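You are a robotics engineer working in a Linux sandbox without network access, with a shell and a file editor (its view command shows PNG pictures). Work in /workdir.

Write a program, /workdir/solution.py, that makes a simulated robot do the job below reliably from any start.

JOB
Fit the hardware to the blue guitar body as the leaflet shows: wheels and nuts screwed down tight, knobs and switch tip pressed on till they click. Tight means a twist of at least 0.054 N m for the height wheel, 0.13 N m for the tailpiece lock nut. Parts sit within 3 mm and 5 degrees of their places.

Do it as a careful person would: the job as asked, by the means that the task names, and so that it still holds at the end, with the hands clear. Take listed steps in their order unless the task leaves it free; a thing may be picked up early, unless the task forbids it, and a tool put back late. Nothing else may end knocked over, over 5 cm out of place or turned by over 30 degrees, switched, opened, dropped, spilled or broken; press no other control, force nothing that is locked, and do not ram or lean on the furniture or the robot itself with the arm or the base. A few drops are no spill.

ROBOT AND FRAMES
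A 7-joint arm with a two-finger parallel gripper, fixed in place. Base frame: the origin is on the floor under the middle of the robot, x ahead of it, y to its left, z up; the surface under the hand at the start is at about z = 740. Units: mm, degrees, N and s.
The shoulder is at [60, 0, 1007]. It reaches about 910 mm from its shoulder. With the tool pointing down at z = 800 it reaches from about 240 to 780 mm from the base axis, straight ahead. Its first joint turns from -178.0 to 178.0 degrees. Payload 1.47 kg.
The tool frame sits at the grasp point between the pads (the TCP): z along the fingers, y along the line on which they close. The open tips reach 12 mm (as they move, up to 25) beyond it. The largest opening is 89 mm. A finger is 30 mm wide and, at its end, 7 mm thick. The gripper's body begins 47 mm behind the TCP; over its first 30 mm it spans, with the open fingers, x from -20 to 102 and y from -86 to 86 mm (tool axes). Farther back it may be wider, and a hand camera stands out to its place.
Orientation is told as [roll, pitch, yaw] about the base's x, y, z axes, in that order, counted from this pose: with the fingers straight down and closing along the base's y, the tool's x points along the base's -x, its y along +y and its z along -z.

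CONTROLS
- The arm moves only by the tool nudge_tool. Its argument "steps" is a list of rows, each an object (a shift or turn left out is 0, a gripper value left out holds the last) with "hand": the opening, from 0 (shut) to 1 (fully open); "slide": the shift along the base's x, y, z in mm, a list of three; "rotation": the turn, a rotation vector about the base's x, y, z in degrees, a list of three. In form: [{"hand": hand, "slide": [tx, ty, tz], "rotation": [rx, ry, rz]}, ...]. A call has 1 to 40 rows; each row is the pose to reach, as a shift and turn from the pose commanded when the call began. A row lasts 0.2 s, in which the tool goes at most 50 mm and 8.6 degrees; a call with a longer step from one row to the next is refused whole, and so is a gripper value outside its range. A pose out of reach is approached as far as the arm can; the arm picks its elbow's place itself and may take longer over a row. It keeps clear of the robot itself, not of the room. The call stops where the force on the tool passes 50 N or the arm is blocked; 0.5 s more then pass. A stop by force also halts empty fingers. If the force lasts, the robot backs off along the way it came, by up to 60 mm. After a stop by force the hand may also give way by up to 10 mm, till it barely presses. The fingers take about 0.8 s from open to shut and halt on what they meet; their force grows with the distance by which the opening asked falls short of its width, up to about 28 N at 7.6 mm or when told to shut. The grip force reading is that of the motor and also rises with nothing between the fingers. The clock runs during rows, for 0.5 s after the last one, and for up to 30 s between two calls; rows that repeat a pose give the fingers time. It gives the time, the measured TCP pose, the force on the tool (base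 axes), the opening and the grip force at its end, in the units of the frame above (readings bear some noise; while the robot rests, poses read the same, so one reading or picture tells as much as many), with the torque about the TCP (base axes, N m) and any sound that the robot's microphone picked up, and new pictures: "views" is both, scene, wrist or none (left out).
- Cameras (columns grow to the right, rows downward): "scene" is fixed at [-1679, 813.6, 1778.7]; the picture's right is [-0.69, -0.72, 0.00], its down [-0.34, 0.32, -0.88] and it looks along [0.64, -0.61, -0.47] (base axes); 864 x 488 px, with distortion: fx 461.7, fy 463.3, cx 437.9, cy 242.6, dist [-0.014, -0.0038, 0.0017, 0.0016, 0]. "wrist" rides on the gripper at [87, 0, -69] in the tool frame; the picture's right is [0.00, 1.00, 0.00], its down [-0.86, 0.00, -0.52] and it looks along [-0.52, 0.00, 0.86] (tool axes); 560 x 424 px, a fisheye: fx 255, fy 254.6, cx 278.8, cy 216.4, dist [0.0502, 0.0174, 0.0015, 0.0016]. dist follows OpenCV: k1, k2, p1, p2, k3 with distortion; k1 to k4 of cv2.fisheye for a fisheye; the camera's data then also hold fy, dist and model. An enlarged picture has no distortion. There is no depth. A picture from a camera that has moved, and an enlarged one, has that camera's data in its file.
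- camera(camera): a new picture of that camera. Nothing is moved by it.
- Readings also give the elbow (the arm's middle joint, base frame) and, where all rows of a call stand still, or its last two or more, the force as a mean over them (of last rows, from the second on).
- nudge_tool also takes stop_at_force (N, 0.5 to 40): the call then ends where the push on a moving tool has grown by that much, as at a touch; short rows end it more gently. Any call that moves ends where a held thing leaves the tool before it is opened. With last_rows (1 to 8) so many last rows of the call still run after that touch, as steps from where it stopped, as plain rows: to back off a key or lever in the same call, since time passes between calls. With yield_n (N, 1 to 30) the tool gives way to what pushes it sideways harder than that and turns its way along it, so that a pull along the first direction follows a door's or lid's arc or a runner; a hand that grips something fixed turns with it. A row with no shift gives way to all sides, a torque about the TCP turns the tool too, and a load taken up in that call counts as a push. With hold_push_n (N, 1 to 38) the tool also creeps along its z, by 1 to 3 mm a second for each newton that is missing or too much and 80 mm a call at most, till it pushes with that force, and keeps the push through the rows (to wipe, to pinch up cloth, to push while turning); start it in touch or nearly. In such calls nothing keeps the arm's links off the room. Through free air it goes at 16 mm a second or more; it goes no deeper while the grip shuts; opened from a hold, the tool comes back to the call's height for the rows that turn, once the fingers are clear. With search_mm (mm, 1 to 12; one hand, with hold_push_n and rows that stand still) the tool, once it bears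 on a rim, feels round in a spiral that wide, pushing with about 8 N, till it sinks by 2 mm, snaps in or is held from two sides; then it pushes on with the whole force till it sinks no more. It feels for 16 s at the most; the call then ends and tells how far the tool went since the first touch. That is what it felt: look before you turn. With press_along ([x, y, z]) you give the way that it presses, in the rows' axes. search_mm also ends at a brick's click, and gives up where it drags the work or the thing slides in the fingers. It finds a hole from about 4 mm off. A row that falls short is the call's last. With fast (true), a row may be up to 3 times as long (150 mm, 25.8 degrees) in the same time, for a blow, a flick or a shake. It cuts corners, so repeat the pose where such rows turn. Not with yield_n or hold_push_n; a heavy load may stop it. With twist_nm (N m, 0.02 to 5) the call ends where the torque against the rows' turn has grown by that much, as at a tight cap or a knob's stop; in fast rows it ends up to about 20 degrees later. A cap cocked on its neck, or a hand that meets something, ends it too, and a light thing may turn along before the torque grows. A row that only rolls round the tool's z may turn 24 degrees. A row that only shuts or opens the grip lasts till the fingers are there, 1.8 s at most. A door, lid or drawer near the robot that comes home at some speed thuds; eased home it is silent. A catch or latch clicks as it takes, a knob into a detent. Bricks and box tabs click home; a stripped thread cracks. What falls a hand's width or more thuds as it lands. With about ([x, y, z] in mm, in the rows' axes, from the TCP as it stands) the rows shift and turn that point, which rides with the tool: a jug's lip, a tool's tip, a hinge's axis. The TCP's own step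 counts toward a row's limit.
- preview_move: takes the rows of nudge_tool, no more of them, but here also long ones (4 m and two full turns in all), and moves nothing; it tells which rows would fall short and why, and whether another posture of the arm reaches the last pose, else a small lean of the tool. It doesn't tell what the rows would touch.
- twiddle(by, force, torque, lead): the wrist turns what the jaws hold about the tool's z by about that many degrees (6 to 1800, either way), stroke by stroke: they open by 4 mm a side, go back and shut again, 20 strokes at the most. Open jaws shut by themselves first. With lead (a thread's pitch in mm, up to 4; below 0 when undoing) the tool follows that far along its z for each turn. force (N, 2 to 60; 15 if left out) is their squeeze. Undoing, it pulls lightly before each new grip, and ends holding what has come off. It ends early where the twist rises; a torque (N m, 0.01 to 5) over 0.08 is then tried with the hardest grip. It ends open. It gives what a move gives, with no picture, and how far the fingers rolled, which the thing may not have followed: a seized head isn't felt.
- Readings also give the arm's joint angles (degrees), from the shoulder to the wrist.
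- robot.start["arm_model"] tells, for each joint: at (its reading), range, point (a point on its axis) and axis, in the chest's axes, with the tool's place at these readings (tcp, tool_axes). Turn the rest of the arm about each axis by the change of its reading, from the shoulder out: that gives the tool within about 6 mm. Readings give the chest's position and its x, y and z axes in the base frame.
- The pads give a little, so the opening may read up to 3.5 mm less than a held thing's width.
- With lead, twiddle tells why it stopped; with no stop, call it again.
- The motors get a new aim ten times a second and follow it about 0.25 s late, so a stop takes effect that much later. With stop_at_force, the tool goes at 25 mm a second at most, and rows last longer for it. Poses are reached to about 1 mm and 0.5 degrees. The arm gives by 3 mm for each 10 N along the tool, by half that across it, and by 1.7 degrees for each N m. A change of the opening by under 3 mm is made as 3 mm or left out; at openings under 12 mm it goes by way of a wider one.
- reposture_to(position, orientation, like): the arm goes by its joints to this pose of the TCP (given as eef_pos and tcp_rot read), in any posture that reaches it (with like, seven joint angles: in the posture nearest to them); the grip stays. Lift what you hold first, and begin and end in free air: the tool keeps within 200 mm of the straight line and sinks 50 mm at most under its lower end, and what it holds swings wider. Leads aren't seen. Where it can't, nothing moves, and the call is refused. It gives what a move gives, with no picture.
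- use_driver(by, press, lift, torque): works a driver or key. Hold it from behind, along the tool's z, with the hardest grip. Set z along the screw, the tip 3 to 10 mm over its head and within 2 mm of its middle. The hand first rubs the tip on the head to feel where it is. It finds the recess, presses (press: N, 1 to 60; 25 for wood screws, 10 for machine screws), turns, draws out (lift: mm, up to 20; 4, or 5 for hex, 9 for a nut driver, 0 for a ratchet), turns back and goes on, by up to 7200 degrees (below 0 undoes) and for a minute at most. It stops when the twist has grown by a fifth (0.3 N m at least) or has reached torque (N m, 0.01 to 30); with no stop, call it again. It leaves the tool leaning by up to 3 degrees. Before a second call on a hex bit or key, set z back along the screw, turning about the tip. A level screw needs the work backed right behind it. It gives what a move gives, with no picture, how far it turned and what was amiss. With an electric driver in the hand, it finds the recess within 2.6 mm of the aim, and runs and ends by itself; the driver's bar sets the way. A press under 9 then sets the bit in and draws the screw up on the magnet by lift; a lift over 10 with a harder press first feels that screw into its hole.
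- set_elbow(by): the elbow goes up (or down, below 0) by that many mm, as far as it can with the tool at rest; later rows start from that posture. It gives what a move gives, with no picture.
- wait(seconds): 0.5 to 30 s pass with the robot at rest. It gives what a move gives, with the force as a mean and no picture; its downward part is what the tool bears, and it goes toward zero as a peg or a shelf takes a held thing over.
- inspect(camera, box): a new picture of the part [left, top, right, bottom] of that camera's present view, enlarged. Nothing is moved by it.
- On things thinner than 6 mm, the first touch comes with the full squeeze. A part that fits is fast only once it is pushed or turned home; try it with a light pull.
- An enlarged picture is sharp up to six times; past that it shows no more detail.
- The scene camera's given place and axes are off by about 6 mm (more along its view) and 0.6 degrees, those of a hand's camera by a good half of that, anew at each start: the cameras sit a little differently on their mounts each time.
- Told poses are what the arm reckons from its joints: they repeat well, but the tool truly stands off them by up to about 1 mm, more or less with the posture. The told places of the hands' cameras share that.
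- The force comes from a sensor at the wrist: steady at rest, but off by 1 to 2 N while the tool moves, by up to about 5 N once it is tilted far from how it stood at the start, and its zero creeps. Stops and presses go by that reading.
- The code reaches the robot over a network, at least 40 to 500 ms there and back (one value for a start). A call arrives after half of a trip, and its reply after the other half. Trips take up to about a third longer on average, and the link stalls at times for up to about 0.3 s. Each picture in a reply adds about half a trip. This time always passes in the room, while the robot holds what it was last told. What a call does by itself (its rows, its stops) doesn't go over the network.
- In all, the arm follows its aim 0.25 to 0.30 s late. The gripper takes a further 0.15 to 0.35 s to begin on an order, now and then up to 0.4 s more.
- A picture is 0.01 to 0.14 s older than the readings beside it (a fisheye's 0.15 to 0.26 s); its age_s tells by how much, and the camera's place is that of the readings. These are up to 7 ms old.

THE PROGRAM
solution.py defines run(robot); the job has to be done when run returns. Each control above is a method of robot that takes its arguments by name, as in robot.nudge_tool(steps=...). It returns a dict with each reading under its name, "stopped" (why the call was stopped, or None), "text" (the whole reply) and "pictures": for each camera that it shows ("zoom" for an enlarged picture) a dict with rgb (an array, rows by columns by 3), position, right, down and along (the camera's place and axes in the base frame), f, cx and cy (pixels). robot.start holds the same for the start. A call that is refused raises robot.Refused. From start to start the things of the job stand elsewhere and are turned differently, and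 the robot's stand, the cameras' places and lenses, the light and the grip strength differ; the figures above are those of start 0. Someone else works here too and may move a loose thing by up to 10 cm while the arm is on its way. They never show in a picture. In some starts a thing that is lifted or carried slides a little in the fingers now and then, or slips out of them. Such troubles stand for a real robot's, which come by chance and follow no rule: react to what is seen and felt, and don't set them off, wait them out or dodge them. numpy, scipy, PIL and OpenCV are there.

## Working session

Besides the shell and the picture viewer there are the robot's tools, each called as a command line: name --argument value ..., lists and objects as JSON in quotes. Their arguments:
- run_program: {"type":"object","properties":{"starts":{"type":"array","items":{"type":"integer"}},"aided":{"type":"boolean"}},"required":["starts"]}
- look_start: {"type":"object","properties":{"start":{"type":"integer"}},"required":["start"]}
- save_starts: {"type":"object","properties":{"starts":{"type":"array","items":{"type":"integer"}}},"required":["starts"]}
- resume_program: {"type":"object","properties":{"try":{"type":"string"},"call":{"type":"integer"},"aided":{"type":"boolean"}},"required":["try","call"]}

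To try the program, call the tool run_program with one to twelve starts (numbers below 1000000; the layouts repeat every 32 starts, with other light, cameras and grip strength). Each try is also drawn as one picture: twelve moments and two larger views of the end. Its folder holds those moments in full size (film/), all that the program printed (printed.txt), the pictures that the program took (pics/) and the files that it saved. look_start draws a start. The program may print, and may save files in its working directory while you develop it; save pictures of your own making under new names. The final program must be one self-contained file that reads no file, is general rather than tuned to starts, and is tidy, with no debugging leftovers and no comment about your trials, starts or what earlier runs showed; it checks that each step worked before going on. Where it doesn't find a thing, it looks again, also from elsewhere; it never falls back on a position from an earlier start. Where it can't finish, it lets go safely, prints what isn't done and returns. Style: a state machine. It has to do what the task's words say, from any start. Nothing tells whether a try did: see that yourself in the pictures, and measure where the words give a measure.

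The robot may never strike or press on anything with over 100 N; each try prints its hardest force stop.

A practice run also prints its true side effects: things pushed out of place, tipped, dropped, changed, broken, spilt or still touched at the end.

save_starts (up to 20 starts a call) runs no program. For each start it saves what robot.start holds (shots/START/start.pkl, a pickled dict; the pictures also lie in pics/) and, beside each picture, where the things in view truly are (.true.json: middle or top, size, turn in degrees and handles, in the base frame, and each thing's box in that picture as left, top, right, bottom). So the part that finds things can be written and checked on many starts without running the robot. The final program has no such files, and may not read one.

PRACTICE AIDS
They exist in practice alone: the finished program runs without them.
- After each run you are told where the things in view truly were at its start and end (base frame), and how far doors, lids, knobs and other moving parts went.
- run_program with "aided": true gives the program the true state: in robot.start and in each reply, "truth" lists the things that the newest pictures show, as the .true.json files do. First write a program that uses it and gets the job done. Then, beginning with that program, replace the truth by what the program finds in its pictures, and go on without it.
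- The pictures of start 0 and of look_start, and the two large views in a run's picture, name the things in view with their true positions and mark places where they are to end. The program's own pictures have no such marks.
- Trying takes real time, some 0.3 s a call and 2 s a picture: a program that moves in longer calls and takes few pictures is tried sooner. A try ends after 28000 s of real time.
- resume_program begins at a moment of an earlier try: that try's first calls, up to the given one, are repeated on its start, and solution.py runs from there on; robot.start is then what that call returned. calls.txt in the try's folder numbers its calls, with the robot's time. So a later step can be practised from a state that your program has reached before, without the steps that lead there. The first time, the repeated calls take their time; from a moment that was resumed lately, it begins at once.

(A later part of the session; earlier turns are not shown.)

run_program --starts '[96,97,98,99,100,103,104,105,107,109,110,111]' --aided true

```text
start 96: the program ran to its end; ended at 2237 s after 691 calls; force stops 0; side effects: none; picture: runs/027_start96/film.png
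truly, at the start (base frame, mm): gold humbucker middle [133.0, 697.0, 766.0], turned -25.0 degrees; pickup ring middle [68.0, 619.0, 764.0], turned -45.0 degrees; black humbucker middle [208.0, 611.0, 766.0], turned -146.0 degrees; pickup ring middle [124.0, 563.0, 764.0], turned -45.0 degrees; saddle bridge middle [-8.0, 511.0, 760.0], turned -154.0 degrees; tailpiece middle [-12.0, 623.0, 745.0], turned -49.0 degrees; tailpiece spacer middle [501.0, 91.0, 765.0], turned -45.0 degrees; tailpiece spacer middle [540.0, 52.0, 765.0], turned -45.0 degrees; switch ring middle [566.0, -21.0, 762.0], turned -45.0 degrees; height wheel middle [460.0, 50.0, 764.0], turned -45.0 degrees; tailpiece lock nut middle [418.0, 28.0, 758.0], turned -140.0 degrees; height wheel middle [499.0, 11.0, 764.0], turned -45.0 degrees; tailpiece lock nut middle [479.0, 117.0, 758.0], turned 162.0 degrees; amber speed knob middle [597.0, 110.0, 760.0], turned -177.0 degrees; amber speed knob middle [525.0, 126.0, 760.0], turned 133.0 degrees; black speed knob middle [692.0, 202.0, 760.0], turned -43.0 degrees
truly, at the end (base frame, mm): gold humbucker middle [289.0, 397.0, 794.0], turned -45.0 degrees; pickup ring middle [68.0, 619.0, 764.0], turned -45.0 degrees; black humbucker middle [362.0, 326.0, 794.0], turned 135.0 degrees; pickup ring middle [362.0, 326.0, 800.0], turned -45.0 degrees; saddle bridge middle [392.0, 295.0, 811.0], turned 135.0 degrees; tailpiece middle [423.0, 264.0, 810.0], turned -45.0 degrees; switch ring middle [566.0, -21.0, 762.0], turned -45.0 degrees; height wheel middle [419.0, 321.0, 801.0], turned -40.0 degrees; tailpiece lock nut middle [453.0, 293.0, 821.0], turned -167.0 degrees; height wheel middle [366.0, 269.0, 801.0], turned -27.0 degrees; tailpiece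 lock nut middle [395.0, 235.0, 821.0], turned -169.0 degrees; amber speed knob middle [597.0, 110.0, 760.0], turned -177.0 degrees; amber speed knob middle [525.0, 126.0, 760.0], turned 133.0 degrees; black speed knob middle [692.0, 202.0, 760.0], turned -43.0 degrees; black speed knob middle [662.0, 298.0, 752.0], turned 137.0 degrees; switch tip middle [699.0, 26.0, 745.0], turned 24.0 degrees
Trouble in SCREW: the lock nut does not come tight
The pickup ring does not sit at its place
Trouble in SHOVE: there is no room to take the pickup ring
Trouble in SHOVE: there is no room to take the pickup ring
Trouble in SHOVE: there is no room to take the pickup ring
Trouble in SHOVE: there is no room to take the pickup ring
Trouble in SHOVE: there is no room to take the pickup ring
Not done: the pickup ring at (11, 0) on the body
Not done: the pickup ring at (-91, 0) on the body
Not done: the amber knob at (71, -88) on the body
Not done: the amber knob at (123, -76) on the body
Not done: the black knob at (101, -128) on the body
Not done: the black knob at (153, -112) on the body
Not done: the switch ring at (-111, 84) on the body
Not done: the switch tip at (-111, 84) on the body

start 97: the program ran to its end; ended at 2547 s after 871 calls; force stops 0; side effects: none; picture: runs/027_start97/film.png
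truly, at the start (base frame, mm): gold humbucker middle [220.0, 771.0, 766.0], turned -45.0 degrees; pickup ring middle [139.0, 690.0, 764.0], turned -45.0 degrees; black humbucker middle [258.0, 590.0, 766.0], turned -32.0 degrees; pickup ring middle [195.0, 634.0, 764.0], turned -45.0 degrees; saddle bridge middle [-19.0, 615.0, 747.0], turned 129.0 degrees; tailpiece middle [59.0, 561.0, 758.0], turned -45.0 degrees; switch ring middle [637.0, 50.0, 762.0], turned -45.0 degrees; tailpiece lock nut middle [468.0, 99.0, 749.0], turned -79.0 degrees; amber speed knob middle [662.0, 297.0, 760.0], turned -153.0 degrees; amber speed knob middle [677.0, 191.0, 760.0], turned 80.0 degrees; black speed knob middle [715.0, 387.0, 747.0], turned 148.0 degrees; black speed knob middle [648.0, 153.0, 760.0], turned -173.0 degrees
truly, at the end (base frame, mm): gold humbucker middle [220.0, 771.0, 766.0], turned -45.0 degrees; pickup ring middle [139.0, 690.0, 764.0], turned -45.0 degrees; black humbucker middle [258.0, 590.0, 766.0], turned -32.0 degrees; pickup ring middle [195.0, 634.0, 764.0], turned -45.0 degrees; saddle bridge middle [463.0, 365.0, 811.0], turned 135.0 degrees; tailpiece middle [494.0, 333.0, 810.0], turned -45.0 degrees; switch ring middle [637.0, 50.0, 762.0], turned -45.0 degrees; tailpiece lock nut middle [739.0, 350.0, 745.0], turned 3.0 degrees; black speed knob middle [715.0, 387.0, 747.0], turned 148.0 degrees; white patch lead middle [1202.0, -247.0, 742.0]
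Trouble in SCREW: row 1 steps farther than a row can; nothing moved
Trouble in SCREW: row 1 steps farther than a row can; nothing moved
The lock nut does not sit at its place
Trouble in PICK: the hand did not come away freely (stopped in row 4: the force on the tool changed by as much as was asked; the commanded pose now lies on the row's line, as far along as the tool got)
Trouble in SEARCH: no lock nut is to be seen
Trouble in SEARCH: no lock nut is to be seen
Not done: the lock nut at (99, 41) on the body
Not done: the lock nut at (99, -41) on the body
Not done: the black humbucker at (11, 0) on the body
Not done: the gold humbucker at (-91, 0) on the body
Not done: the pickup ring at (11, 0) on the body
Not done: the pickup ring at (-91, 0) on the body
Not done: the amber knob at (71, -88) on the body
Not done: the amber knob at (123, -76) on the body
Not done: the black knob at (101, -128) on the body
Not done: the black knob at (153, -112) on the body
Not done: the switch ring at (-111, 84) on the body
Not done: the switch tip at (-111, 84) on the body

start 98: the program ran to its end; ended at 995 s after 366 calls; force stops 0; side effects: none; picture: runs/027_start98/film.png
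truly, at the start (base frame, mm): gold humbucker middle [73.0, 639.0, 763.0], turned 51.0 degrees; pickup ring middle [174.0, 655.0, 764.0], turned -45.0 degrees; black humbucker middle [344.0, 611.0, 766.0], turned 134.0 degrees; pickup ring middle [231.0, 598.0, 764.0], turned -45.0 degrees; saddle bridge middle [45.0, 556.0, 760.0], turned 121.0 degrees; tailpiece middle [285.0, 759.0, 758.0], turned -179.0 degrees; tailpiece spacer middle [607.0, 126.0, 765.0], turned -45.0 degrees; tailpiece spacer middle [646.0, 87.0, 765.0], turned -45.0 degrees; switch ring middle [672.0, 15.0, 762.0], turned -45.0 degrees; height wheel middle [566.0, 86.0, 764.0], turned -45.0 degrees; tailpiece lock nut middle [790.0, 261.0, 758.0], turned -106.0 degrees; height wheel middle [605.0, 47.0, 764.0], turned -45.0 degrees; tailpiece lock nut middle [738.0, 226.0, 758.0], turned 175.0 degrees; amber speed knob middle [749.0, 353.0, 747.0], turned 112.0 degrees; amber speed knob middle [667.0, 435.0, 747.0], turned 169.0 degrees; black speed knob middle [705.0, 269.0, 760.0], turned -102.0 degrees
truly, at the end (base frame, mm): gold humbucker middle [72.0, 639.0, 763.0], turned 50.0 degrees; pickup ring middle [174.0, 655.0, 764.0], turned -45.0 degrees; black humbucker middle [344.0, 611.0, 766.0], turned 134.0 degrees; pickup ring middle [231.0, 598.0, 764.0], turned -45.0 degrees; saddle bridge middle [45.0, 556.0, 760.0], turned 121.0 degrees; tailpiece spacer middle [534.0, 289.0, 801.0], turned -76.0 degrees; tailpiece spacer middle [468.0, 240.0, 801.0], turned -62.0 degrees; height wheel middle [506.0, 322.0, 801.0], turned 40.0 degrees; tailpiece lock nut middle [790.0, 261.0, 758.0], turned -106.0 degrees; height wheel middle [605.0, 47.0, 764.0], turned -45.0 degrees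; tailpiece lock nut middle [738.0, 226.0, 758.0], turned 175.0 degrees; amber speed knob middle [749.0, 353.0, 747.0], turned 112.0 degrees; amber speed knob middle [667.0, 435.0, 747.0], turned 169.0 degrees; black speed knob middle [705.0, 269.0, 760.0], turned -102.0 degrees; black speed knob middle [701.0, 187.0, 760.0], turned -155.0 degrees; guitar body middle [444.0, 342.0, 788.0], turned -54.0 degrees
Trouble in SCREW: row 1 steps farther than a row can; nothing moved
The height wheel does not sit at its place
Trouble in PICK: the hand did not come away freely (stopped in row 4: the force on the tool changed by as much as was asked; the commanded pose now lies on the row's line, as far along as the tool got)
Trouble in PICK: the hand did not come away freely (stopped in row 4: the force on the tool changed by as much as was asked; the commanded pose now lies on the row's line, as far along as the tool got)
Trouble in PICK: the hand did not come away freely (stopped in row 4: the force on the tool changed by as much as was asked; the commanded pose now lies on the row's line, as far along as the tool got)
Trouble in PICK: the hand did not come away freely (stopped in row 4: the force on the tool changed by as much as was asked; the commanded pose now lies on the row's line, as far along as the tool got)
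Trouble in PICK: the hand did not come away freely (stopped in row 4: the force on the tool changed by as much as was asked; the commanded pose now lies on the row's line, as far along as the tool got)
Not done: the height wheel at (55, 37) on the body
Not done: the height wheel at (55, -37) on the body
Not done: the tailpiece at (99, 0) on the body
Not done: the bridge at (55, 0) on the body
Not done: the lock nut at (99, 41) on the body
Not done: the lock nut at (99, -41) on the body
Not done: the black humbucker at (11, 0) on the body
Not done: the gold humbucker at (-91, 0) on the body
Not done: the pickup ring at (11, 0) on the body
Not done: the pickup ring at (-91, 0) on the body
Not done: the amber knob at (71, -88) on the body
Not done: the amber knob at (123, -76) on the body
Not done: the black knob at (101, -128) on the body
Not done: the black knob at (153, -112) on the body
Not done: the switch ring at (-111, 84) on the body
Not done: the switch tip at (-111, 84) on the body

start 99: the program ran to its end; ended at 3748 s after 1022 calls; force stops 0; side effects: none; picture: runs/027_start99/film.png
truly, at the start (base frame, mm): gold humbucker middle [624.0, 403.0, 766.0], turned 117.0 degrees; pickup ring middle [486.0, 390.0, 764.0], turned -90.0 degrees; black humbucker middle [634.0, 257.0, 766.0], turned 163.0 degrees; pickup ring middle [486.0, 310.0, 764.0], turned -90.0 degrees; saddle bridge middle [312.0, 428.0, 760.0], turned -149.0 degrees; tailpiece middle [371.0, 320.0, 758.0], turned -90.0 degrees; tailpiece spacer middle [418.0, -290.0, 765.0], turned -90.0 degrees; tailpiece spacer middle [418.0, -345.0, 765.0], turned -90.0 degrees; switch ring middle [386.0, -415.0, 762.0], turned -90.0 degrees; height wheel middle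 [361.0, -290.0, 764.0], turned -90.0 degrees; tailpiece lock nut middle [615.0, -244.0, 758.0], turned 93.0 degrees; height wheel middle [361.0, -345.0, 764.0], turned -90.0 degrees; tailpiece lock nut middle [305.0, -246.0, 748.0], turned 90.0 degrees; amber speed knob middle [659.0, -306.0, 760.0], turned -23.0 degrees; amber speed knob middle [300.0, -167.0, 753.0], turned -153.0 degrees; black speed knob middle [459.0, -340.0, 760.0], turned -166.0 degrees
truly, at the end (base frame, mm): gold humbucker middle [624.0, 403.0, 766.0], turned 117.0 degrees; pickup ring middle [486.0, 390.0, 764.0], turned -90.0 degrees; black humbucker middle [634.0, 257.0, 766.0], turned 163.0 degrees; pickup ring middle [486.0, 310.0, 764.0], turned -90.0 degrees; saddle bridge middle [486.0, -69.0, 811.0], turned 90.0 degrees; tailpiece middle [485.0, -113.0, 810.0], turned -90.0 degrees; tailpiece spacer middle [526.0, -113.0, 801.0], turned -85.0 degrees; height wheel middle [523.0, -69.0, 801.0], turned -69.0 degrees; tailpiece lock nut middle [526.0, -113.0, 821.0], turned 51.0 degrees; amber speed knob middle [659.0, -306.0, 760.0], turned -23.0 degrees; amber speed knob middle [299.0, -167.0, 753.0], turned -152.0 degrees; flannel middle [765.0, 284.0, 760.0], its own corners [[760.0, 386.0, 741.0], [699.0, 276.0, 742.0], [770.0, 160.0, 754.0], [835.0, 380.0, 741.0]], 30% lying open
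Trouble in SCREW: the height wheel does not come tight
The height wheel does not sit at its place
Trouble in SCREW: the lock nut does not come tight
The lock nut does not sit at its place
Trouble in PICK: the hand did not come away freely (stopped in row 4: the force on the tool changed by as much as was asked; the commanded pose now lies on the row's line, as far along as the tool got)
Trouble in SEARCH: no lock nut is to be seen
Trouble in SEARCH: no lock nut is to be seen
Not done: the lock nut at (99, -41) on the body
Not done: the black humbucker at (11, 0) on the body
Not done: the gold humbucker at (-91, 0) on the body
Not done: the pickup ring at (11, 0) on the body
Not done: the pickup ring at (-91, 0) on the body
Not done: the amber knob at (71, -88) on the body
Not done: the amber knob at (123, -76) on the body
Not done: the black knob at (101, -128) on the body
Not done: the black knob at (153, -112) on the body
Not done: the switch ring at (-111, 84) on the body
Not done: the switch tip at (-111, 84) on the body

start 100: the program ran to its end; ended at 4589 s after 1265 calls; force stops 0; side effects: none; picture: runs/027_start100/film.png
truly, at the start (base frame, mm): gold humbucker middle [257.0, 690.0, 766.0], turned -143.0 degrees; pickup ring middle [174.0, 584.0, 764.0], turned -45.0 degrees; black humbucker middle [339.0, 631.0, 766.0], turned 89.0 degrees; pickup ring middle [231.0, 527.0, 764.0], turned -45.0 degrees; saddle bridge middle [52.0, 522.0, 760.0], turned 26.0 degrees; tailpiece middle [122.0, 437.0, 758.0], turned -64.0 degrees; switch ring middle [672.0, -56.0, 762.0], turned -45.0 degrees; tailpiece lock nut middle [753.0, 278.0, 745.0], turned -179.0 degrees; height wheel middle [605.0, -24.0, 764.0], turned -45.0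 degrees; tailpiece lock nut middle [724.0, 139.0, 758.0], turned 89.0 degrees; amber speed knob middle [534.0, -42.0, 753.0], turned -15.0 degrees; amber speed knob middle [689.0, 341.0, 747.0], turned 153.0 degrees; black speed knob middle [645.0, 71.0, 760.0], turned -47.0 degrees; black speed knob middle [663.0, 162.0, 760.0], turned 53.0 degrees; guitar body middle [460.0, 296.0, 788.0], turned -45.0 degrees; body work board middle [460.0, 298.0, 752.0], turned -45.0 degrees
truly, at the end (base frame, mm): gold humbucker middle [396.0, 363.0, 794.0], turned 135.0 degrees; pickup ring middle [396.0, 362.0, 800.0], turned -45.0 degrees; black humbucker middle [467.0, 291.0, 794.0], turned 135.0 degrees; pickup ring middle [467.0, 291.0, 800.0], turned -45.0 degrees; saddle bridge middle [498.0, 259.0, 811.0], turned -45.0 degrees; tailpiece middle [529.0, 228.0, 810.0], turned -45.0 degrees; switch ring middle [672.0, -56.0, 762.0], turned -45.0 degrees; height wheel middle [525.0, 286.0, 801.0], turned -42.0 degrees; tailpiece lock nut middle [501.0, 199.0, 821.0], turned -179.0 degrees; height wheel middle [472.0, 233.0, 801.0], turned -38.0 degrees; tailpiece lock nut middle [559.0, 257.0, 821.0], turned 57.0 degrees; amber speed knob middle [531.0, -44.0, 747.0], turned -12.0 degrees; amber speed knob middle [689.0, 341.0, 747.0], turned 153.0 degrees; black speed knob middle [645.0, 71.0, 760.0], turned -47.0 degrees; black speed knob middle [663.0, 162.0, 760.0], turned 53.0 degrees
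Trouble in SCREW: row 1 steps farther than a row can; nothing moved
Trouble in SCREW: row 1 steps farther than a row can; nothing moved
Trouble in SCREW: row 1 steps farther than a row can; nothing moved
The pickup ring does not sit at its place
Trouble in SEARCH: no pickup ring is to be seen
Trouble in SEARCH: no pickup ring is to be seen
Trouble in SEARCH: no pickup ring is to be seen
Not done: the pickup ring at (-91, 0) on the body
Not done: the amber knob at (71, -88) on the body
Not done: the amber knob at (123, -76) on the body
Not done: the black knob at (101, -128) on the body
Not done: the black knob at (153, -112) on the body
Not done: the switch ring at (-111, 84) on the body
Not done: the switch tip at (-111, 84) on the body

start 103: the program ran to its end; ended at 2766 s after 886 calls; force stops 0; side effects: none; picture: runs/027_start103/film.png
truly, at the start (base frame, mm): gold humbucker middle [201.0, 727.0, 766.0], turned 149.0 degrees; pickup ring middle [103.0, 584.0, 764.0], turned -45.0 degrees; black humbucker middle [311.0, 581.0, 766.0], turned -125.0 degrees; pickup ring middle [160.0, 528.0, 764.0], turned -45.0 degrees; saddle bridge middle [211.0, 651.0, 760.0], turned -43.0 degrees; tailpiece middle [-45.0, 531.0, 753.0], turned 177.0 degrees; tailpiece spacer middle [536.0, 55.0, 765.0], turned -45.0 degrees; tailpiece spacer middle [575.0, 16.0, 765.0], turned -45.0 degrees; switch ring middle [602.0, -56.0, 762.0], turned -45.0 degrees; height wheel middle [496.0, 15.0, 764.0], turned -45.0 degrees; tailpiece lock nut middle [668.0, 115.0, 758.0], turned 87.0 degrees; height wheel middle [535.0, -24.0, 764.0], turned -45.0 degrees; tailpiece lock nut middle [532.0, 112.0, 758.0], turned -63.0 degrees; amber speed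 knob middle [694.0, 225.0, 760.0], turned -52.0 degrees; amber speed knob middle [428.0, -8.0, 747.0], turned 119.0 degrees; black speed knob middle [653.0, 168.0, 760.0], turned 138.0 degrees
truly, at the end (base frame, mm): gold humbucker middle [324.0, 363.0, 794.0], turned -46.0 degrees; pickup ring middle [324.0, 363.0, 800.0], turned -46.0 degrees; black humbucker middle [397.0, 291.0, 794.0], turned 135.0 degrees; pickup ring middle [397.0, 291.0, 800.0], turned -45.0 degrees; saddle bridge middle [427.0, 259.0, 811.0], turned -45.0 degrees; tailpiece middle [459.0, 229.0, 810.0], turned 135.0 degrees; tailpiece spacer middle [487.0, 257.0, 801.0], turned -53.0 degrees; tailpiece spacer middle [430.0, 199.0, 801.0], turned -43.0 degrees; switch ring middle [472.0, 206.0, 798.0], turned -23.0 degrees; height wheel middle [454.0, 286.0, 801.0], turned -39.0 degrees; tailpiece lock nut middle [430.0, 199.0, 821.0], turned -179.0 degrees; height wheel middle [402.0, 233.0, 801.0], turned 9.0 degrees; tailpiece lock nut middle [488.0, 257.0, 821.0], turned -36.0 degrees; amber speed knob middle [377.0, 186.0, 806.0], turned -17.0 degrees; amber speed knob middle [422.0, 158.0, 806.0], turned 94.0 degrees; black speed knob middle [418.0, 111.0, 806.0], turned 112.0 degrees
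Trouble in SCREW: the lock nut does not come tight
The lock nut does not sit at its place
Trouble in HOVER: the arm did not get where it was sent (stopped in row 12: the held thing left the tool; the commanded pose is now the measured one)
Trouble in SHOVE: there is no room to take the switch ring
Trouble in SHOVE: there is no room to take the switch ring
Trouble in SHOVE: there is no room to take the switch ring
Trouble in SHOVE: there is no room to take the switch ring
Not done: the switch ring at (-111, 84) on the body
Not done: the switch tip at (-111, 84) on the body

start 104: the program ran to its end; ended at 2661 s after 936 calls; force stops 0; side effects: none; picture: runs/027_start104/film.png
truly, at the start (base frame, mm): gold humbucker middle [119.0, 756.0, 763.0], turned -87.0 degrees; pickup ring middle [68.0, 619.0, 764.0], turned -45.0 degrees; black humbucker middle [243.0, 668.0, 766.0], turned -1.0 degrees; pickup ring middle [124.0, 563.0, 764.0], turned -45.0 degrees; saddle bridge middle [21.0, 395.0, 747.0], turned 47.0 degrees; tailpiece middle [-30.0, 515.0, 758.0], turned -70.0 degrees; tailpiece spacer middle [501.0, 91.0, 765.0], turned -45.0 degrees; tailpiece spacer middle [540.0, 52.0, 765.0], turned -45.0 degrees; switch ring middle [566.0, -21.0, 762.0], turned -45.0 degrees; height wheel middle [460.0, 50.0, 764.0], turned -45.0 degrees; tailpiece lock nut middle [412.0, 64.0, 758.0], turned -155.0 degrees; height wheel middle [499.0, 11.0, 764.0], turned -45.0 degrees; tailpiece lock nut middle [456.0, -32.0, 745.0], turned -118.0 degrees; amber speed knob middle [670.0, 177.0, 760.0], turned 45.0 degrees; amber speed knob middle [553.0, 129.0, 760.0], turned -56.0 degrees; black speed knob middle [617.0, 151.0, 760.0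], turned 103.0 degrees
truly, at the end (base frame, mm): gold humbucker middle [290.0, 398.0, 794.0], turned -45.0 degrees; pickup ring middle [290.0, 399.0, 800.0], turned -45.0 degrees; black humbucker middle [361.0, 326.0, 794.0], turned -45.0 degrees; pickup ring middle [361.0, 326.0, 800.0], turned -45.0 degrees; saddle bridge middle [392.0, 295.0, 811.0], turned 135.0 degrees; tailpiece middle [424.0, 264.0, 810.0], turned -45.0 degrees; switch ring middle [334.0, 472.0, 798.0], turned -9.0 degrees; amber speed knob middle [342.0, 221.0, 806.0], turned 32.0 degrees; amber speed knob middle [387.0, 193.0, 806.0], turned -15.0 degrees; black speed knob middle [383.0, 146.0, 806.0], turned 131.0 degrees; black speed knob middle [335.0, 172.0, 806.0], turned -50.0 degrees; switch tip middle [335.0, 472.0, 817.0], turned 143.0 degrees; flannel middle [341.0, 741.0, 760.0], its own corners [[265.0, 810.0, 741.0], [300.0, 689.0, 742.0], [432.0, 657.0, 754.0], [322.0, 859.0, 741.0]], 30% lying open; body work board middle [354.0, 333.0, 752.0], turned -45.0 degrees; guitar body middle [355.0, 332.0, 788.0], turned -45.0 degrees; guitar hardware leaflet middle [639.0, 488.0, 873.0], turned -50.0 degrees
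Trouble in PICK: the fingers met something on their way to the bridge
Trouble in PICK: the fingers met something on their way to the bridge
Trouble in PICK: the fingers met something on their way to the bridge
The switch tip does not sit at its place

start 105: the program ran to its end; ended at 1566 s after 554 calls; force stops 0; side effects: none; picture: runs/027_start105/film.png
truly, at the start (base frame, mm): gold humbucker middle [633.0, 501.0, 766.0], turned 73.0 degrees; pickup ring middle [486.0, 490.0, 764.0], turned -90.0 degrees; black humbucker middle [613.0, 364.0, 766.0], turned -109.0 degrees; pickup ring middle [486.0, 410.0, 764.0], turned -90.0 degrees; saddle bridge middle [530.0, 575.0, 746.0], turned 122.0 degrees; tailpiece middle [371.0, 420.0, 758.0], turned -90.0 degrees; tailpiece spacer middle [418.0, -190.0, 765.0], turned -90.0 degrees; tailpiece spacer middle [418.0, -245.0, 765.0], turned -90.0 degrees; switch ring middle [386.0, -315.0, 762.0], turned -90.0 degrees; height wheel middle [361.0, -190.0, 764.0], turned -90.0 degrees; height wheel middle [361.0, -245.0, 764.0], turned -90.0 degrees; tailpiece lock nut middle [316.0, -246.0, 758.0], turned 99.0 degrees; amber speed knob middle [691.0, -208.0, 747.0], turned -167.0 degrees; amber speed knob middle [645.0, -160.0, 760.0], turned -167.0 degrees; black speed knob middle [457.0, -229.0, 760.0], turned -151.0 degrees; black speed knob middle [341.0, -154.0, 760.0], turned -177.0 degrees
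truly, at the end (base frame, mm): gold humbucker middle [633.0, 501.0, 766.0], turned 73.0 degrees; pickup ring middle [486.0, 490.0, 764.0], turned -90.0 degrees; black humbucker middle [613.0, 364.0, 766.0], turned -109.0 degrees; pickup ring middle [486.0, 410.0, 764.0], turned -90.0 degrees; saddle bridge middle [476.0, 309.0, 759.0], turned 155.0 degrees; tailpiece middle [486.0, -13.0, 810.0], turned -90.0 degrees; tailpiece spacer middle [445.0, -13.0, 801.0], turned -85.0 degrees; switch ring middle [386.0, -315.0, 762.0], turned -90.0 degrees; height wheel middle [523.0, 31.0, 801.0], turned -91.0 degrees; height wheel middle [449.0, 31.0, 801.0], turned -68.0 degrees; tailpiece lock nut middle [316.0, -246.0, 758.0], turned 99.0 degrees; amber speed knob middle [691.0, -208.0, 747.0], turned -167.0 degrees; amber speed knob middle [645.0, -160.0, 760.0], turned -167.0 degrees; black speed knob middle [457.0, -229.0, 760.0], turned -151.0 degrees; black speed knob middle [341.0, -154.0, 760.0], turned -177.0 degrees; switch tip middle [321.0, -276.0, 758.0], turned -11.0 degrees
Not done: the bridge at (55, 0) on the body
Not done: the lock nut at (99, 41) on the body
Not done: the lock nut at (99, -41) on the body
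Not done: the black humbucker at (11, 0) on the body
Not done: the gold humbucker at (-91, 0) on the body
Not done: the pickup ring at (11, 0) on the body
Not done: the pickup ring at (-91, 0) on the body
Not done: the amber knob at (71, -88) on the body
Not done: the amber knob at (123, -76) on the body
Not done: the black knob at (101, -128) on the body
Not done: the black knob at (153, -112) on the body
Not done: the switch ring at (-111, 84) on the body
Not done: the switch tip at (-111, 84) on the body

start 107: the program ran to its end; ended at 3703 s after 1270 calls; force stops 0; side effects: none; picture: runs/027_start107/film.png
truly, at the start (base frame, mm): gold humbucker middle [327.0, 301.0, 766.0], turned -164.0 degrees; pickup ring middle [436.0, 340.0, 764.0], turned -90.0 degrees; black humbucker middle [566.0, 247.0, 766.0], turned 2.0 degrees; pickup ring middle [436.0, 260.0, 764.0], turned -90.0 degrees; saddle bridge middle [334.0, 397.0, 747.0], turned 89.0 degrees; tailpiece middle [575.0, 401.0, 745.0], turned 99.0 degrees; tailpiece spacer middle [368.0, -340.0, 765.0], turned -90.0 degrees; switch ring middle [336.0, -465.0, 762.0], turned -90.0 degrees; tailpiece lock nut middle [443.0, -346.0, 758.0], turned 147.0 degrees; tailpiece lock nut middle [426.0, -395.0, 758.0], turned -90.0 degrees; amber speed knob middle [490.0, -311.0, 760.0], turned -67.0 degrees; amber speed knob middle [624.0, -218.0, 747.0], turned -154.0 degrees; black speed knob middle [628.0, -332.0, 747.0], turned -62.0 degrees; black speed knob middle [489.0, -358.0, 760.0], turned -131.0 degrees; flannel middle [715.0, 234.0, 760.0], its own corners [[710.0, 336.0, 741.0], [649.0, 226.0, 742.0], [720.0, 109.0, 754.0], [785.0, 330.0, 741.0]], 30% lying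 open; body work board middle [436.0, -65.0, 752.0], turned -90.0 degrees
truly, at the end (base frame, mm): gold humbucker middle [436.0, 27.0, 794.0], turned 90.0 degrees; pickup ring middle [436.0, 27.0, 800.0], turned -90.0 degrees; black humbucker middle [437.0, -75.0, 794.0], turned -90.0 degrees; pickup ring middle [437.0, -75.0, 800.0], turned -90.0 degrees; saddle bridge middle [436.0, -118.0, 811.0], turned 90.0 degrees; tailpiece middle [436.0, -162.0, 810.0], turned 90.0 degrees; tailpiece spacer middle [396.0, -163.0, 801.0], turned -82.0 degrees; switch ring middle [521.0, 48.0, 798.0], turned -52.0 degrees; height wheel middle [473.0, -119.0, 801.0], turned -83.0 degrees; height wheel middle [399.0, -119.0, 801.0], turned -82.0 degrees; tailpiece lock nut middle [395.0, -163.0, 821.0], turned -102.0 degrees; amber speed knob middle [360.0, -187.0, 806.0], turned -64.0 degrees; amber speed knob middle [348.0, -135.0, 806.0], turned 151.0 degrees; black speed knob middle [308.0, -165.0, 806.0], turned 114.0 degrees; black speed knob middle [325.0, -217.0, 806.0], turned -157.0 degrees; switch tip middle [520.0, 47.0, 817.0], turned 116.0 degrees
Trouble in SHOVE: there is no room to take the spacer
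The switch tip does not sit at its place
The gold humbucker does not sit at its place
Trouble in SHOVE: there is no room to take the gold humbucker
Trouble in SHOVE: there is no room to take the gold humbucker
Trouble in SHOVE: there is no room to take the gold humbucker
Trouble in SHOVE: there is no room to take the gold humbucker
Trouble in SHOVE: there is no room to take the gold humbucker
Not done: the gold humbucker at (-91, 0) on the body

start 109: the program ran to its end; ended at 1119 s after 390 calls; force stops 0; side effects: none; picture: runs/027_start109/film.png
truly, at the start (base frame, mm): gold humbucker middle [755.0, 458.0, 760.0], turned 97.0 degrees; pickup ring middle [586.0, 390.0, 764.0], turned -90.0 degrees; black humbucker middle [628.0, 240.0, 766.0], turned 71.0 degrees; pickup ring middle [586.0, 310.0, 764.0], turned -90.0 degrees; saddle bridge middle [685.0, 424.0, 760.0], turned -163.0 degrees; tailpiece middle [390.0, 240.0, 745.0], turned -1.0 degrees; tailpiece spacer middle [518.0, -290.0, 765.0], turned -90.0 degrees; tailpiece spacer middle [518.0, -345.0, 765.0], turned -90.0 degrees; switch ring middle [486.0, -415.0, 762.0], turned -90.0 degrees; height wheel middle [461.0, -290.0, 764.0], turned -90.0 degrees; tailpiece lock nut middle [398.0, -356.0, 745.0], turned 172.0 degrees; height wheel middle [461.0, -345.0, 764.0], turned -90.0 degrees; tailpiece lock nut middle [505.0, -254.0, 758.0], turned -145.0 degrees; amber speed knob middle [575.0, -283.0, 760.0], turned 175.0 degrees; amber speed knob middle [737.0, -295.0, 760.0], turned -81.0 degrees; black speed knob middle [733.0, -250.0, 760.0], turned -12.0 degrees
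truly, at the end (base frame, mm): gold humbucker middle [755.0, 458.0, 759.0], turned 97.0 degrees; pickup ring middle [586.0, 390.0, 764.0], turned -90.0 degrees; black humbucker middle [628.0, 240.0, 766.0], turned 71.0 degrees; pickup ring middle [586.0, 310.0, 764.0], turned -90.0 degrees; saddle bridge middle [685.0, 424.0, 760.0], turned -163.0 degrees; tailpiece middle [390.0, 240.0, 745.0], turned -1.0 degrees; tailpiece spacer middle [624.0, -114.0, 801.0], turned -102.0 degrees; tailpiece spacer middle [542.0, -112.0, 801.0], turned -100.0 degrees; height wheel middle [620.0, -69.0, 801.0], turned 0.0 degrees; height wheel middle [546.0, -68.0, 801.0], turned -67.0 degrees; tailpiece lock nut middle [505.0, -254.0, 758.0], turned -145.0 degrees; amber speed knob middle [575.0, -283.0, 760.0], turned 175.0 degrees; amber speed knob middle [737.0, -295.0, 760.0], turned -81.0 degrees; black speed knob middle [733.0, -250.0, 760.0], turned -12.0 degrees; guitar body middle [583.0, -16.0, 788.0], turned -90.0 degrees; body work board middle [586.0, -15.0, 752.0], turned -90.0 degrees
Trouble in SCREW: row 1 steps farther than a row can; nothing moved
The height wheel does not sit at its place
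Trouble in PICK: the hand did not come away freely (stopped in row 4: the force on the tool changed by as much as was asked; the commanded pose now lies on the row's line, as far along as the tool got)
Trouble in PICK: the hand did not come away freely (stopped in row 4: the force on the tool changed by as much as was asked; the commanded pose now lies on the row's line, as far along as the tool got)
Trouble in PICK: the hand did not come away freely (stopped in row 4: the force on the tool changed by as much as was asked; the commanded pose now lies on the row's line, as far along as the tool got)
Trouble in PICK: the hand did not come away freely (stopped in row 4: the force on the tool changed by as much as was asked; the commanded pose now lies on the row's line, as far along as the tool got)
Trouble in PICK: the hand did not come away freely (stopped in row 4: the force on the tool changed by as much as was asked; the commanded pose now lies on the row's line, as far along as the tool got)
Not done: the height wheel at (55, -37) on the body
Not done: the tailpiece at (99, 0) on the body
Not done: the bridge at (55, 0) on the body
Not done: the lock nut at (99, 41) on the body
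Not done: the lock nut at (99, -41) on the body
Not done: the black humbucker at (11, 0) on the body
Not done: the gold humbucker at (-91, 0) on the body
Not done: the pickup ring at (11, 0) on the body
Not done: the pickup ring at (-91, 0) on the body
Not done: the amber knob at (71, -88) on the body
Not done: the amber knob at (123, -76) on the body
Not done: the black knob at (101, -128) on the body
Not done: the black knob at (153, -112) on the body
Not done: the switch ring at (-111, 84) on the body
Not done: the switch tip at (-111, 84) on the body

start 110: the program ran to its end; ended at 2080 s after 650 calls; force stops 0; side effects: none; picture: runs/027_start110/film.png
truly, at the start (base frame, mm): gold humbucker middle [645.0, 405.0, 761.0], turned -77.0 degrees; pickup ring middle [486.0, 340.0, 764.0], turned -90.0 degrees; black humbucker middle [596.0, 190.0, 766.0], turned -53.0 degrees; pickup ring middle [486.0, 260.0, 764.0], turned -90.0 degrees; saddle bridge middle [337.0, 395.0, 757.0], turned -48.0 degrees; tailpiece middle [371.0, 270.0, 758.0], turned -90.0 degrees; tailpiece spacer middle [418.0, -340.0, 765.0], turned -90.0 degrees; tailpiece spacer middle [418.0, -395.0, 765.0], turned -90.0 degrees; switch ring middle [386.0, -465.0, 762.0], turned -90.0 degrees; height wheel middle [361.0, -340.0, 764.0], turned -90.0 degrees; tailpiece lock nut middle [299.0, -165.0, 748.0], turned -93.0 degrees; height wheel middle [361.0, -395.0, 764.0], turned -90.0 degrees; tailpiece lock nut middle [559.0, -392.0, 758.0], turned -108.0 degrees; amber speed knob middle [677.0, -292.0, 747.0], turned 106.0 degrees; amber speed knob middle [322.0, -354.0, 760.0], turned -160.0 degrees; black speed knob middle [516.0, -383.0, 760.0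], turned 26.0 degrees
truly, at the end (base frame, mm): gold humbucker middle [646.0, 405.0, 760.0], turned -80.0 degrees; pickup ring middle [486.0, 340.0, 764.0], turned -90.0 degrees; black humbucker middle [596.0, 190.0, 766.0], turned -53.0 degrees; pickup ring middle [486.0, 260.0, 764.0], turned -90.0 degrees; saddle bridge middle [484.0, -118.0, 811.0], turned -90.0 degrees; tailpiece middle [484.0, -162.0, 810.0], turned -91.0 degrees; switch ring middle [386.0, -465.0, 762.0], turned -90.0 degrees; height wheel middle [521.0, -119.0, 801.0], turned -82.0 degrees; tailpiece lock nut middle [443.0, -162.0, 824.0], turned 0.0 degrees; height wheel middle [447.0, -118.0, 801.0], turned -63.0 degrees; tailpiece lock nut middle [525.0, -163.0, 821.0], turned -134.0 degrees; amber speed knob middle [677.0, -292.0, 747.0], turned 106.0 degrees; amber speed knob middle [322.0, -354.0, 760.0], turned -160.0 degrees; black speed knob middle [516.0, -383.0, 760.0], turned 26.0 degrees; black speed knob middle [625.0, -334.0, 760.0], turned 51.0 degrees
Trouble in SCREW: row 1 steps farther than a row can; nothing moved
The lock nut does not sit at its place
Trouble in PICK: the hand did not come away freely (stopped in row 4: the force on the tool changed by as much as was asked; the commanded pose now lies on the row's line, as far along as the tool got)
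Trouble in SHOVE: there is no room to take the lock nut
Trouble in SHOVE: there is no room to take the lock nut
Trouble in SEARCH: no lock nut is to be seen
Not done: the lock nut at (99, -41) on the body
Not done: the black humbucker at (11, 0) on the body
Not done: the gold humbucker at (-91, 0) on the body
Not done: the pickup ring at (11, 0) on the body
Not done: the pickup ring at (-91, 0) on the body
Not done: the amber knob at (71, -88) on the body
Not done: the amber knob at (123, -76) on the body
Not done: the black knob at (101, -128) on the body
Not done: the black knob at (153, -112) on the body
Not done: the switch ring at (-111, 84) on the body
Not done: the switch tip at (-111, 84) on the body

start 111: the program ran to its end; ended at 975 s after 322 calls; force stops 0; side effects: none; picture: runs/027_start111/film.png
truly, at the start (base frame, mm): gold humbucker middle [230.0, 823.0, 759.0], turned 143.0 degrees; pickup ring middle [174.0, 655.0, 764.0], turned -45.0 degrees; black humbucker middle [141.0, 507.0, 766.0], turned -127.0 degrees; pickup ring middle [231.0, 598.0, 764.0], turned -45.0 degrees; saddle bridge middle [59.0, 580.0, 760.0], turned -2.0 degrees; tailpiece middle [101.0, 453.0, 749.0], turned 39.0 degrees; switch ring middle [672.0, 15.0, 762.0], turned -45.0 degrees; tailpiece lock nut middle [571.0, 24.0, 758.0], turned -164.0 degrees; amber speed knob middle [717.0, 374.0, 753.0], turned -111.0 degrees; amber speed knob middle [675.0, 230.0, 760.0], turned -48.0 degrees; black speed knob middle [773.0, 285.0, 760.0], turned -39.0 degrees; black speed knob middle [700.0, 167.0, 760.0], turned -29.0 degrees
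truly, at the end (base frame, mm): gold humbucker middle [230.0, 823.0, 759.0], turned 143.0 degrees; pickup ring middle [174.0, 655.0, 764.0], turned -45.0 degrees; black humbucker middle [141.0, 507.0, 766.0], turned -127.0 degrees; pickup ring middle [231.0, 598.0, 764.0], turned -45.0 degrees; saddle bridge middle [59.0, 580.0, 760.0], turned -2.0 degrees; tailpiece middle [101.0, 453.0, 749.0], turned 39.0 degrees; tailpiece spacer middle [551.0, 316.0, 801.0], turned -63.0 degrees; tailpiece spacer middle [490.0, 261.0, 801.0], turned -61.0 degrees; switch ring middle [672.0, 15.0, 762.0], turned -45.0 degrees; height wheel middle [518.0, 346.0, 801.0], turned -125.0 degrees; tailpiece lock nut middle [571.0, 24.0, 758.0], turned -164.0 degrees; height wheel middle [605.0, 47.0, 764.0], turned -45.0 degrees; tailpiece lock nut middle [654.0, 122.0, 758.0], turned -79.0 degrees; amber speed knob middle [717.0, 374.0, 753.0], turned -111.0 degrees; amber speed knob middle [675.0, 230.0, 760.0], turned -48.0 degrees; black speed knob middle [773.0, 285.0, 760.0], turned -39.0 degrees
Trouble in SCREW: row 1 steps farther than a row can; nothing moved
The height wheel does not sit at its place
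Trouble in PICK: the hand did not come away freely (stopped in row 4: the force on the tool changed by as much as was asked; the commanded pose now lies on the row's line, as far along as the tool got)
Trouble in PICK: the hand did not come away freely (stopped in row 4: the force on the tool changed by as much as was asked; the commanded pose now lies on the row's line, as far along as the tool got)
Trouble in PICK: the hand did not come away freely (stopped in row 4: the force on the tool changed by as much as was asked; the commanded pose now lies on the row's line, as far along as the tool got)
Trouble in PICK: the hand did not come away freely (stopped in row 5: the force on the tool changed by as much as was asked; the commanded pose now lies on the row's line, as far along as the tool got)
Not done: the height wheel at (55, 37) on the body
Not done: the height wheel at (55, -37) on the body
Not done: the tailpiece at (99, 0) on the body
Not done: the bridge at (55, 0) on the body
Not done: the lock nut at (99, 41) on the body
Not done: the lock nut at (99, -41) on the body
Not done: the black humbucker at (11, 0) on the body
Not done: the gold humbucker at (-91, 0) on the body
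Not done: the pickup ring at (11, 0) on the body
Not done: the pickup ring at (-91, 0) on the body
Not done: the amber knob at (71, -88) on the body
Not done: the amber knob at (123, -76) on the body
Not done: the black knob at (101, -128) on the body
Not done: the black knob at (153, -112) on the body
Not done: the switch ring at (-111, 84) on the body
Not done: the switch tip at (-111, 84) on the body
```

```bash
cd /workdir; head -1 runs/027_start98/log.txt; grep -h -e rss runs/027_start{96,100,107}/log.txt | tail -6; grep -h tightness runs/027_*/log.txt | sed 's/np.float64//g' | head -14; for s in 98 111 109 110; do echo == $s; grep -B9 -A6 -m1 "steps farther" runs/027_start$s/log.txt | sed 's/the twist at the wrist rose to the torque asked for/TQ/' | cut -c1-200; done
```

```text
  /workdir/runs/027_start98
[6 13s] TRUE_CAMERA  rss 117 cpu 1
[40 89s] SURVEY  rss 189 cpu 3
[346 1021s] PICK spacer rss 192 cpu 369
[634 2204s] PICK black humbucker rss 192 cpu 391
[1193 3604s] INSPECT switch tip rss 208 cpu 543
[1202 3620s] INSPECT bridge rss 208 cpu 544
  tightness -0.03 [((-1.1), (-0.04)), ((-2.2), (-0.04)), ((-3.6), (0.03)), ((-4.5), (0.05))] 28.00
  tightness 0.01 [((-0.6), (0.22))] 27.50
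  tightness -0.04 [((-0.8), (0.02)), ((-1.9), (0.02)), ((-3.3), (-0.04)), ((-4.4), (0.03))] 27.80
  tightness 0.04 [((-0.7), (0.16)), ((-1.8), (0.15)), ((-3.2), (0.19))] 28.30
  tightness -0.01 [((-1.2), (0.02)), ((-2.4), (0.02)), ((-3.7), (-0.03)), ((-4.9), (-0.02))] 28.00
  tightness -0.02 [((-1.4), (0.09)), ((-2.3), (0.05)), ((-3.8), (0.06)), ((-4.8), (0.05))] 28.10
  tightness 0.00 [((-1.0), (0.1))] 27.90
  tightness 0.01 [((-1.1), (0.2))] 28.10
  tightness -0.04 [((-1.0), (0.1)), ((-2.2), (0.1)), ((-3.3), (0.07)), ((-4.7), (0.1))] 28.40
  tightness -0.03 [((-1.0), (0.08))] 28.00
  tightness -0.01 [((-0.9), (0.18))] 28.20
  tightness -0.05 [((-0.8), (0.12)), ((-1.9), (0.13)), ((-3.2), (0.18))] 28.40
  tightness -0.02 [((-0.9), (0.05)), ((-2.1), (0.03)), ((-3.2), (0.03)), ((-4.4), (0.02))] 28.00
  tightness 0.06 [((-1.0), (0.08)), ((-2.2), (0.1)), ((-3.3), (0.14)), ((-4.3), (0.16))] 27.80
== 98
  gripped 16.70 of 17.70 F [ 0.2  0.2 -0.7] lean 0.00
[206 563s] HOVER height wheel
  in hand [-0.03  0.3  -0.  ] 0.78 free [-0.    0.32 -0.06] 0.14 true [-0.9  0.5  0.5] 2
  place [0.25 0.14 0.  ] 0.86 61.50
  poke (0, 0) off [-0.25 -0.08]  touch 17.32 [-0.4  0.3 -0.6]  push 14.42 [ 0.2  0.1 -0.8]  
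  lowered 1.92 room 15.00 [-0.1  0.  -0.8]
[213 580s] SCREW height wheel
  twiddle 3.00 0.12 TQ 1012.00
  twiddle 1.00 0.00 None 360.00
*** Trouble in SCREW: row 1 steps farther than a row can; nothing moved
[220 676s] RECOVER height wheel
[225 687s] CHECK height wheel
  check [-0.16 -0.75  7.93] 0.21 0 0.01 3
*** The height wheel does not sit at its place
[238 705s] SEARCH height wheel
  plan [63.6  1.9 47.6] T0 true [ 0.1 -1.4  0.3] 0
== 111
  before grasp [ 0.05 -0.07 -0.  ] 0.70 104.00
  gripped 18.10 of 17.70 F [-0.2 -0.5 -0.4] lean 0.00
[235 718s] HOVER height wheel
  in hand [0.52 0.05 0.  ] 0.69 free [ 0.87  0.01 -0.41] 0.92 true [ 0.7  0.5 -0.3] 3
  place [0.19 0.1  0.  ] 0.89 61.50
  poke (0, 0) off [0.01 0.29]  touch 15.23 [-0.2  0.1 -0.5]  
  lowered 3.23 room 16.00 [0.1 0.3 0.2]
[242 736s] SCREW height wheel
  twiddle 3.00 1.13 None 1080.00
*** Trouble in SCREW: row 1 steps farther than a row can; nothing moved
[247 805s] RECOVER height wheel
[252 817s] CHECK height wheel
  check [-0.41  0.27  3.08] 0.33 0 0.06 3
*** The height wheel does not sit at its place
  plan [56.8 26.9 48.4] T7 true [-0.2 -1.3 -0.7] 0
[265 838s] PICK height wheel
== 109
  place [-0.71  0.06 -0.  ] 0.78 60.50
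  poke (0, 0) off [ 0.41 -0.16]  touch 17.82 [-1.1 -0.5  0.5]  push 17.31 [-0.7 -0.5  5.6]  push 17.20 [-0.6 -0.6  9. ]  
  poke (1.1, 0) off [ 1.02 -0.76]  touch 17.01 [-0.4 -0.3  0.7]  push 16.91 [-1.   0.   4.7]  
  poke (-1.1, 0) off [ 0.06 -1.  ]  touch 16.02 [0.5 0.9 0.5]  
  lowered 0.32 room 16.50 [-0.1  0.3 -1.9]
[297 875s] SCREW height wheel
  twiddle 1.00 0.00 None 360.00
  twiddle 1.00 0 None 360.00
  twiddle 1.00 0 None 360.00
*** Trouble in SCREW: row 1 steps farther than a row can; nothing moved
[308 954s] RECOVER height wheel
[313 966s] CHECK height wheel
  check [-0.45 -0.41  2.21] 0.95 0 0.38 3
*** The height wheel does not sit at its place
  plan [ 55.  -37.6  47.4] T0 true [-0.6 -0.1  0.3] 0
[326 984s] PICK height wheel
== 110
  before grasp [-0.05 -0.41  0.  ] 0.72 164.50
  gripped 16.80 of 16.70 F [ 0.2 -0.7  0.6] lean 0.00
[404 1369s] HOVER lock nut
  in hand [1.47 0.2  0.  ] 0.64 free [0.46 0.24 1.07] -0.75 true [ 0.4 -0.5  0.4] 1
  place [-0.11 -0.4  -0.  ] 0.70 41.40
  poke (0, 0) off [-0.1  -0.37]  touch 24.05 [ 0.5 -0.6  0.3]  
  lowered 24.05 room 6.50 [ 0.6 -0.5  0.3]
[411 1383s] SCREW lock nut
  twiddle 3.00 21.05 None 1080.00
*** Trouble in SCREW: row 1 steps farther than a row can; nothing moved
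[416 1451s] RECOVER lock nut
[421 1463s] CHECK lock nut
  check [-0.28 -0.22  3.8 ] 0.88 0 0.61 3
*** The lock nut does not sit at its place
  plan [ 97.8 -41.3  71.5] T0 true [-0.4  0.8 -0.9] 0
[434 1482s] PICK lock nut
```

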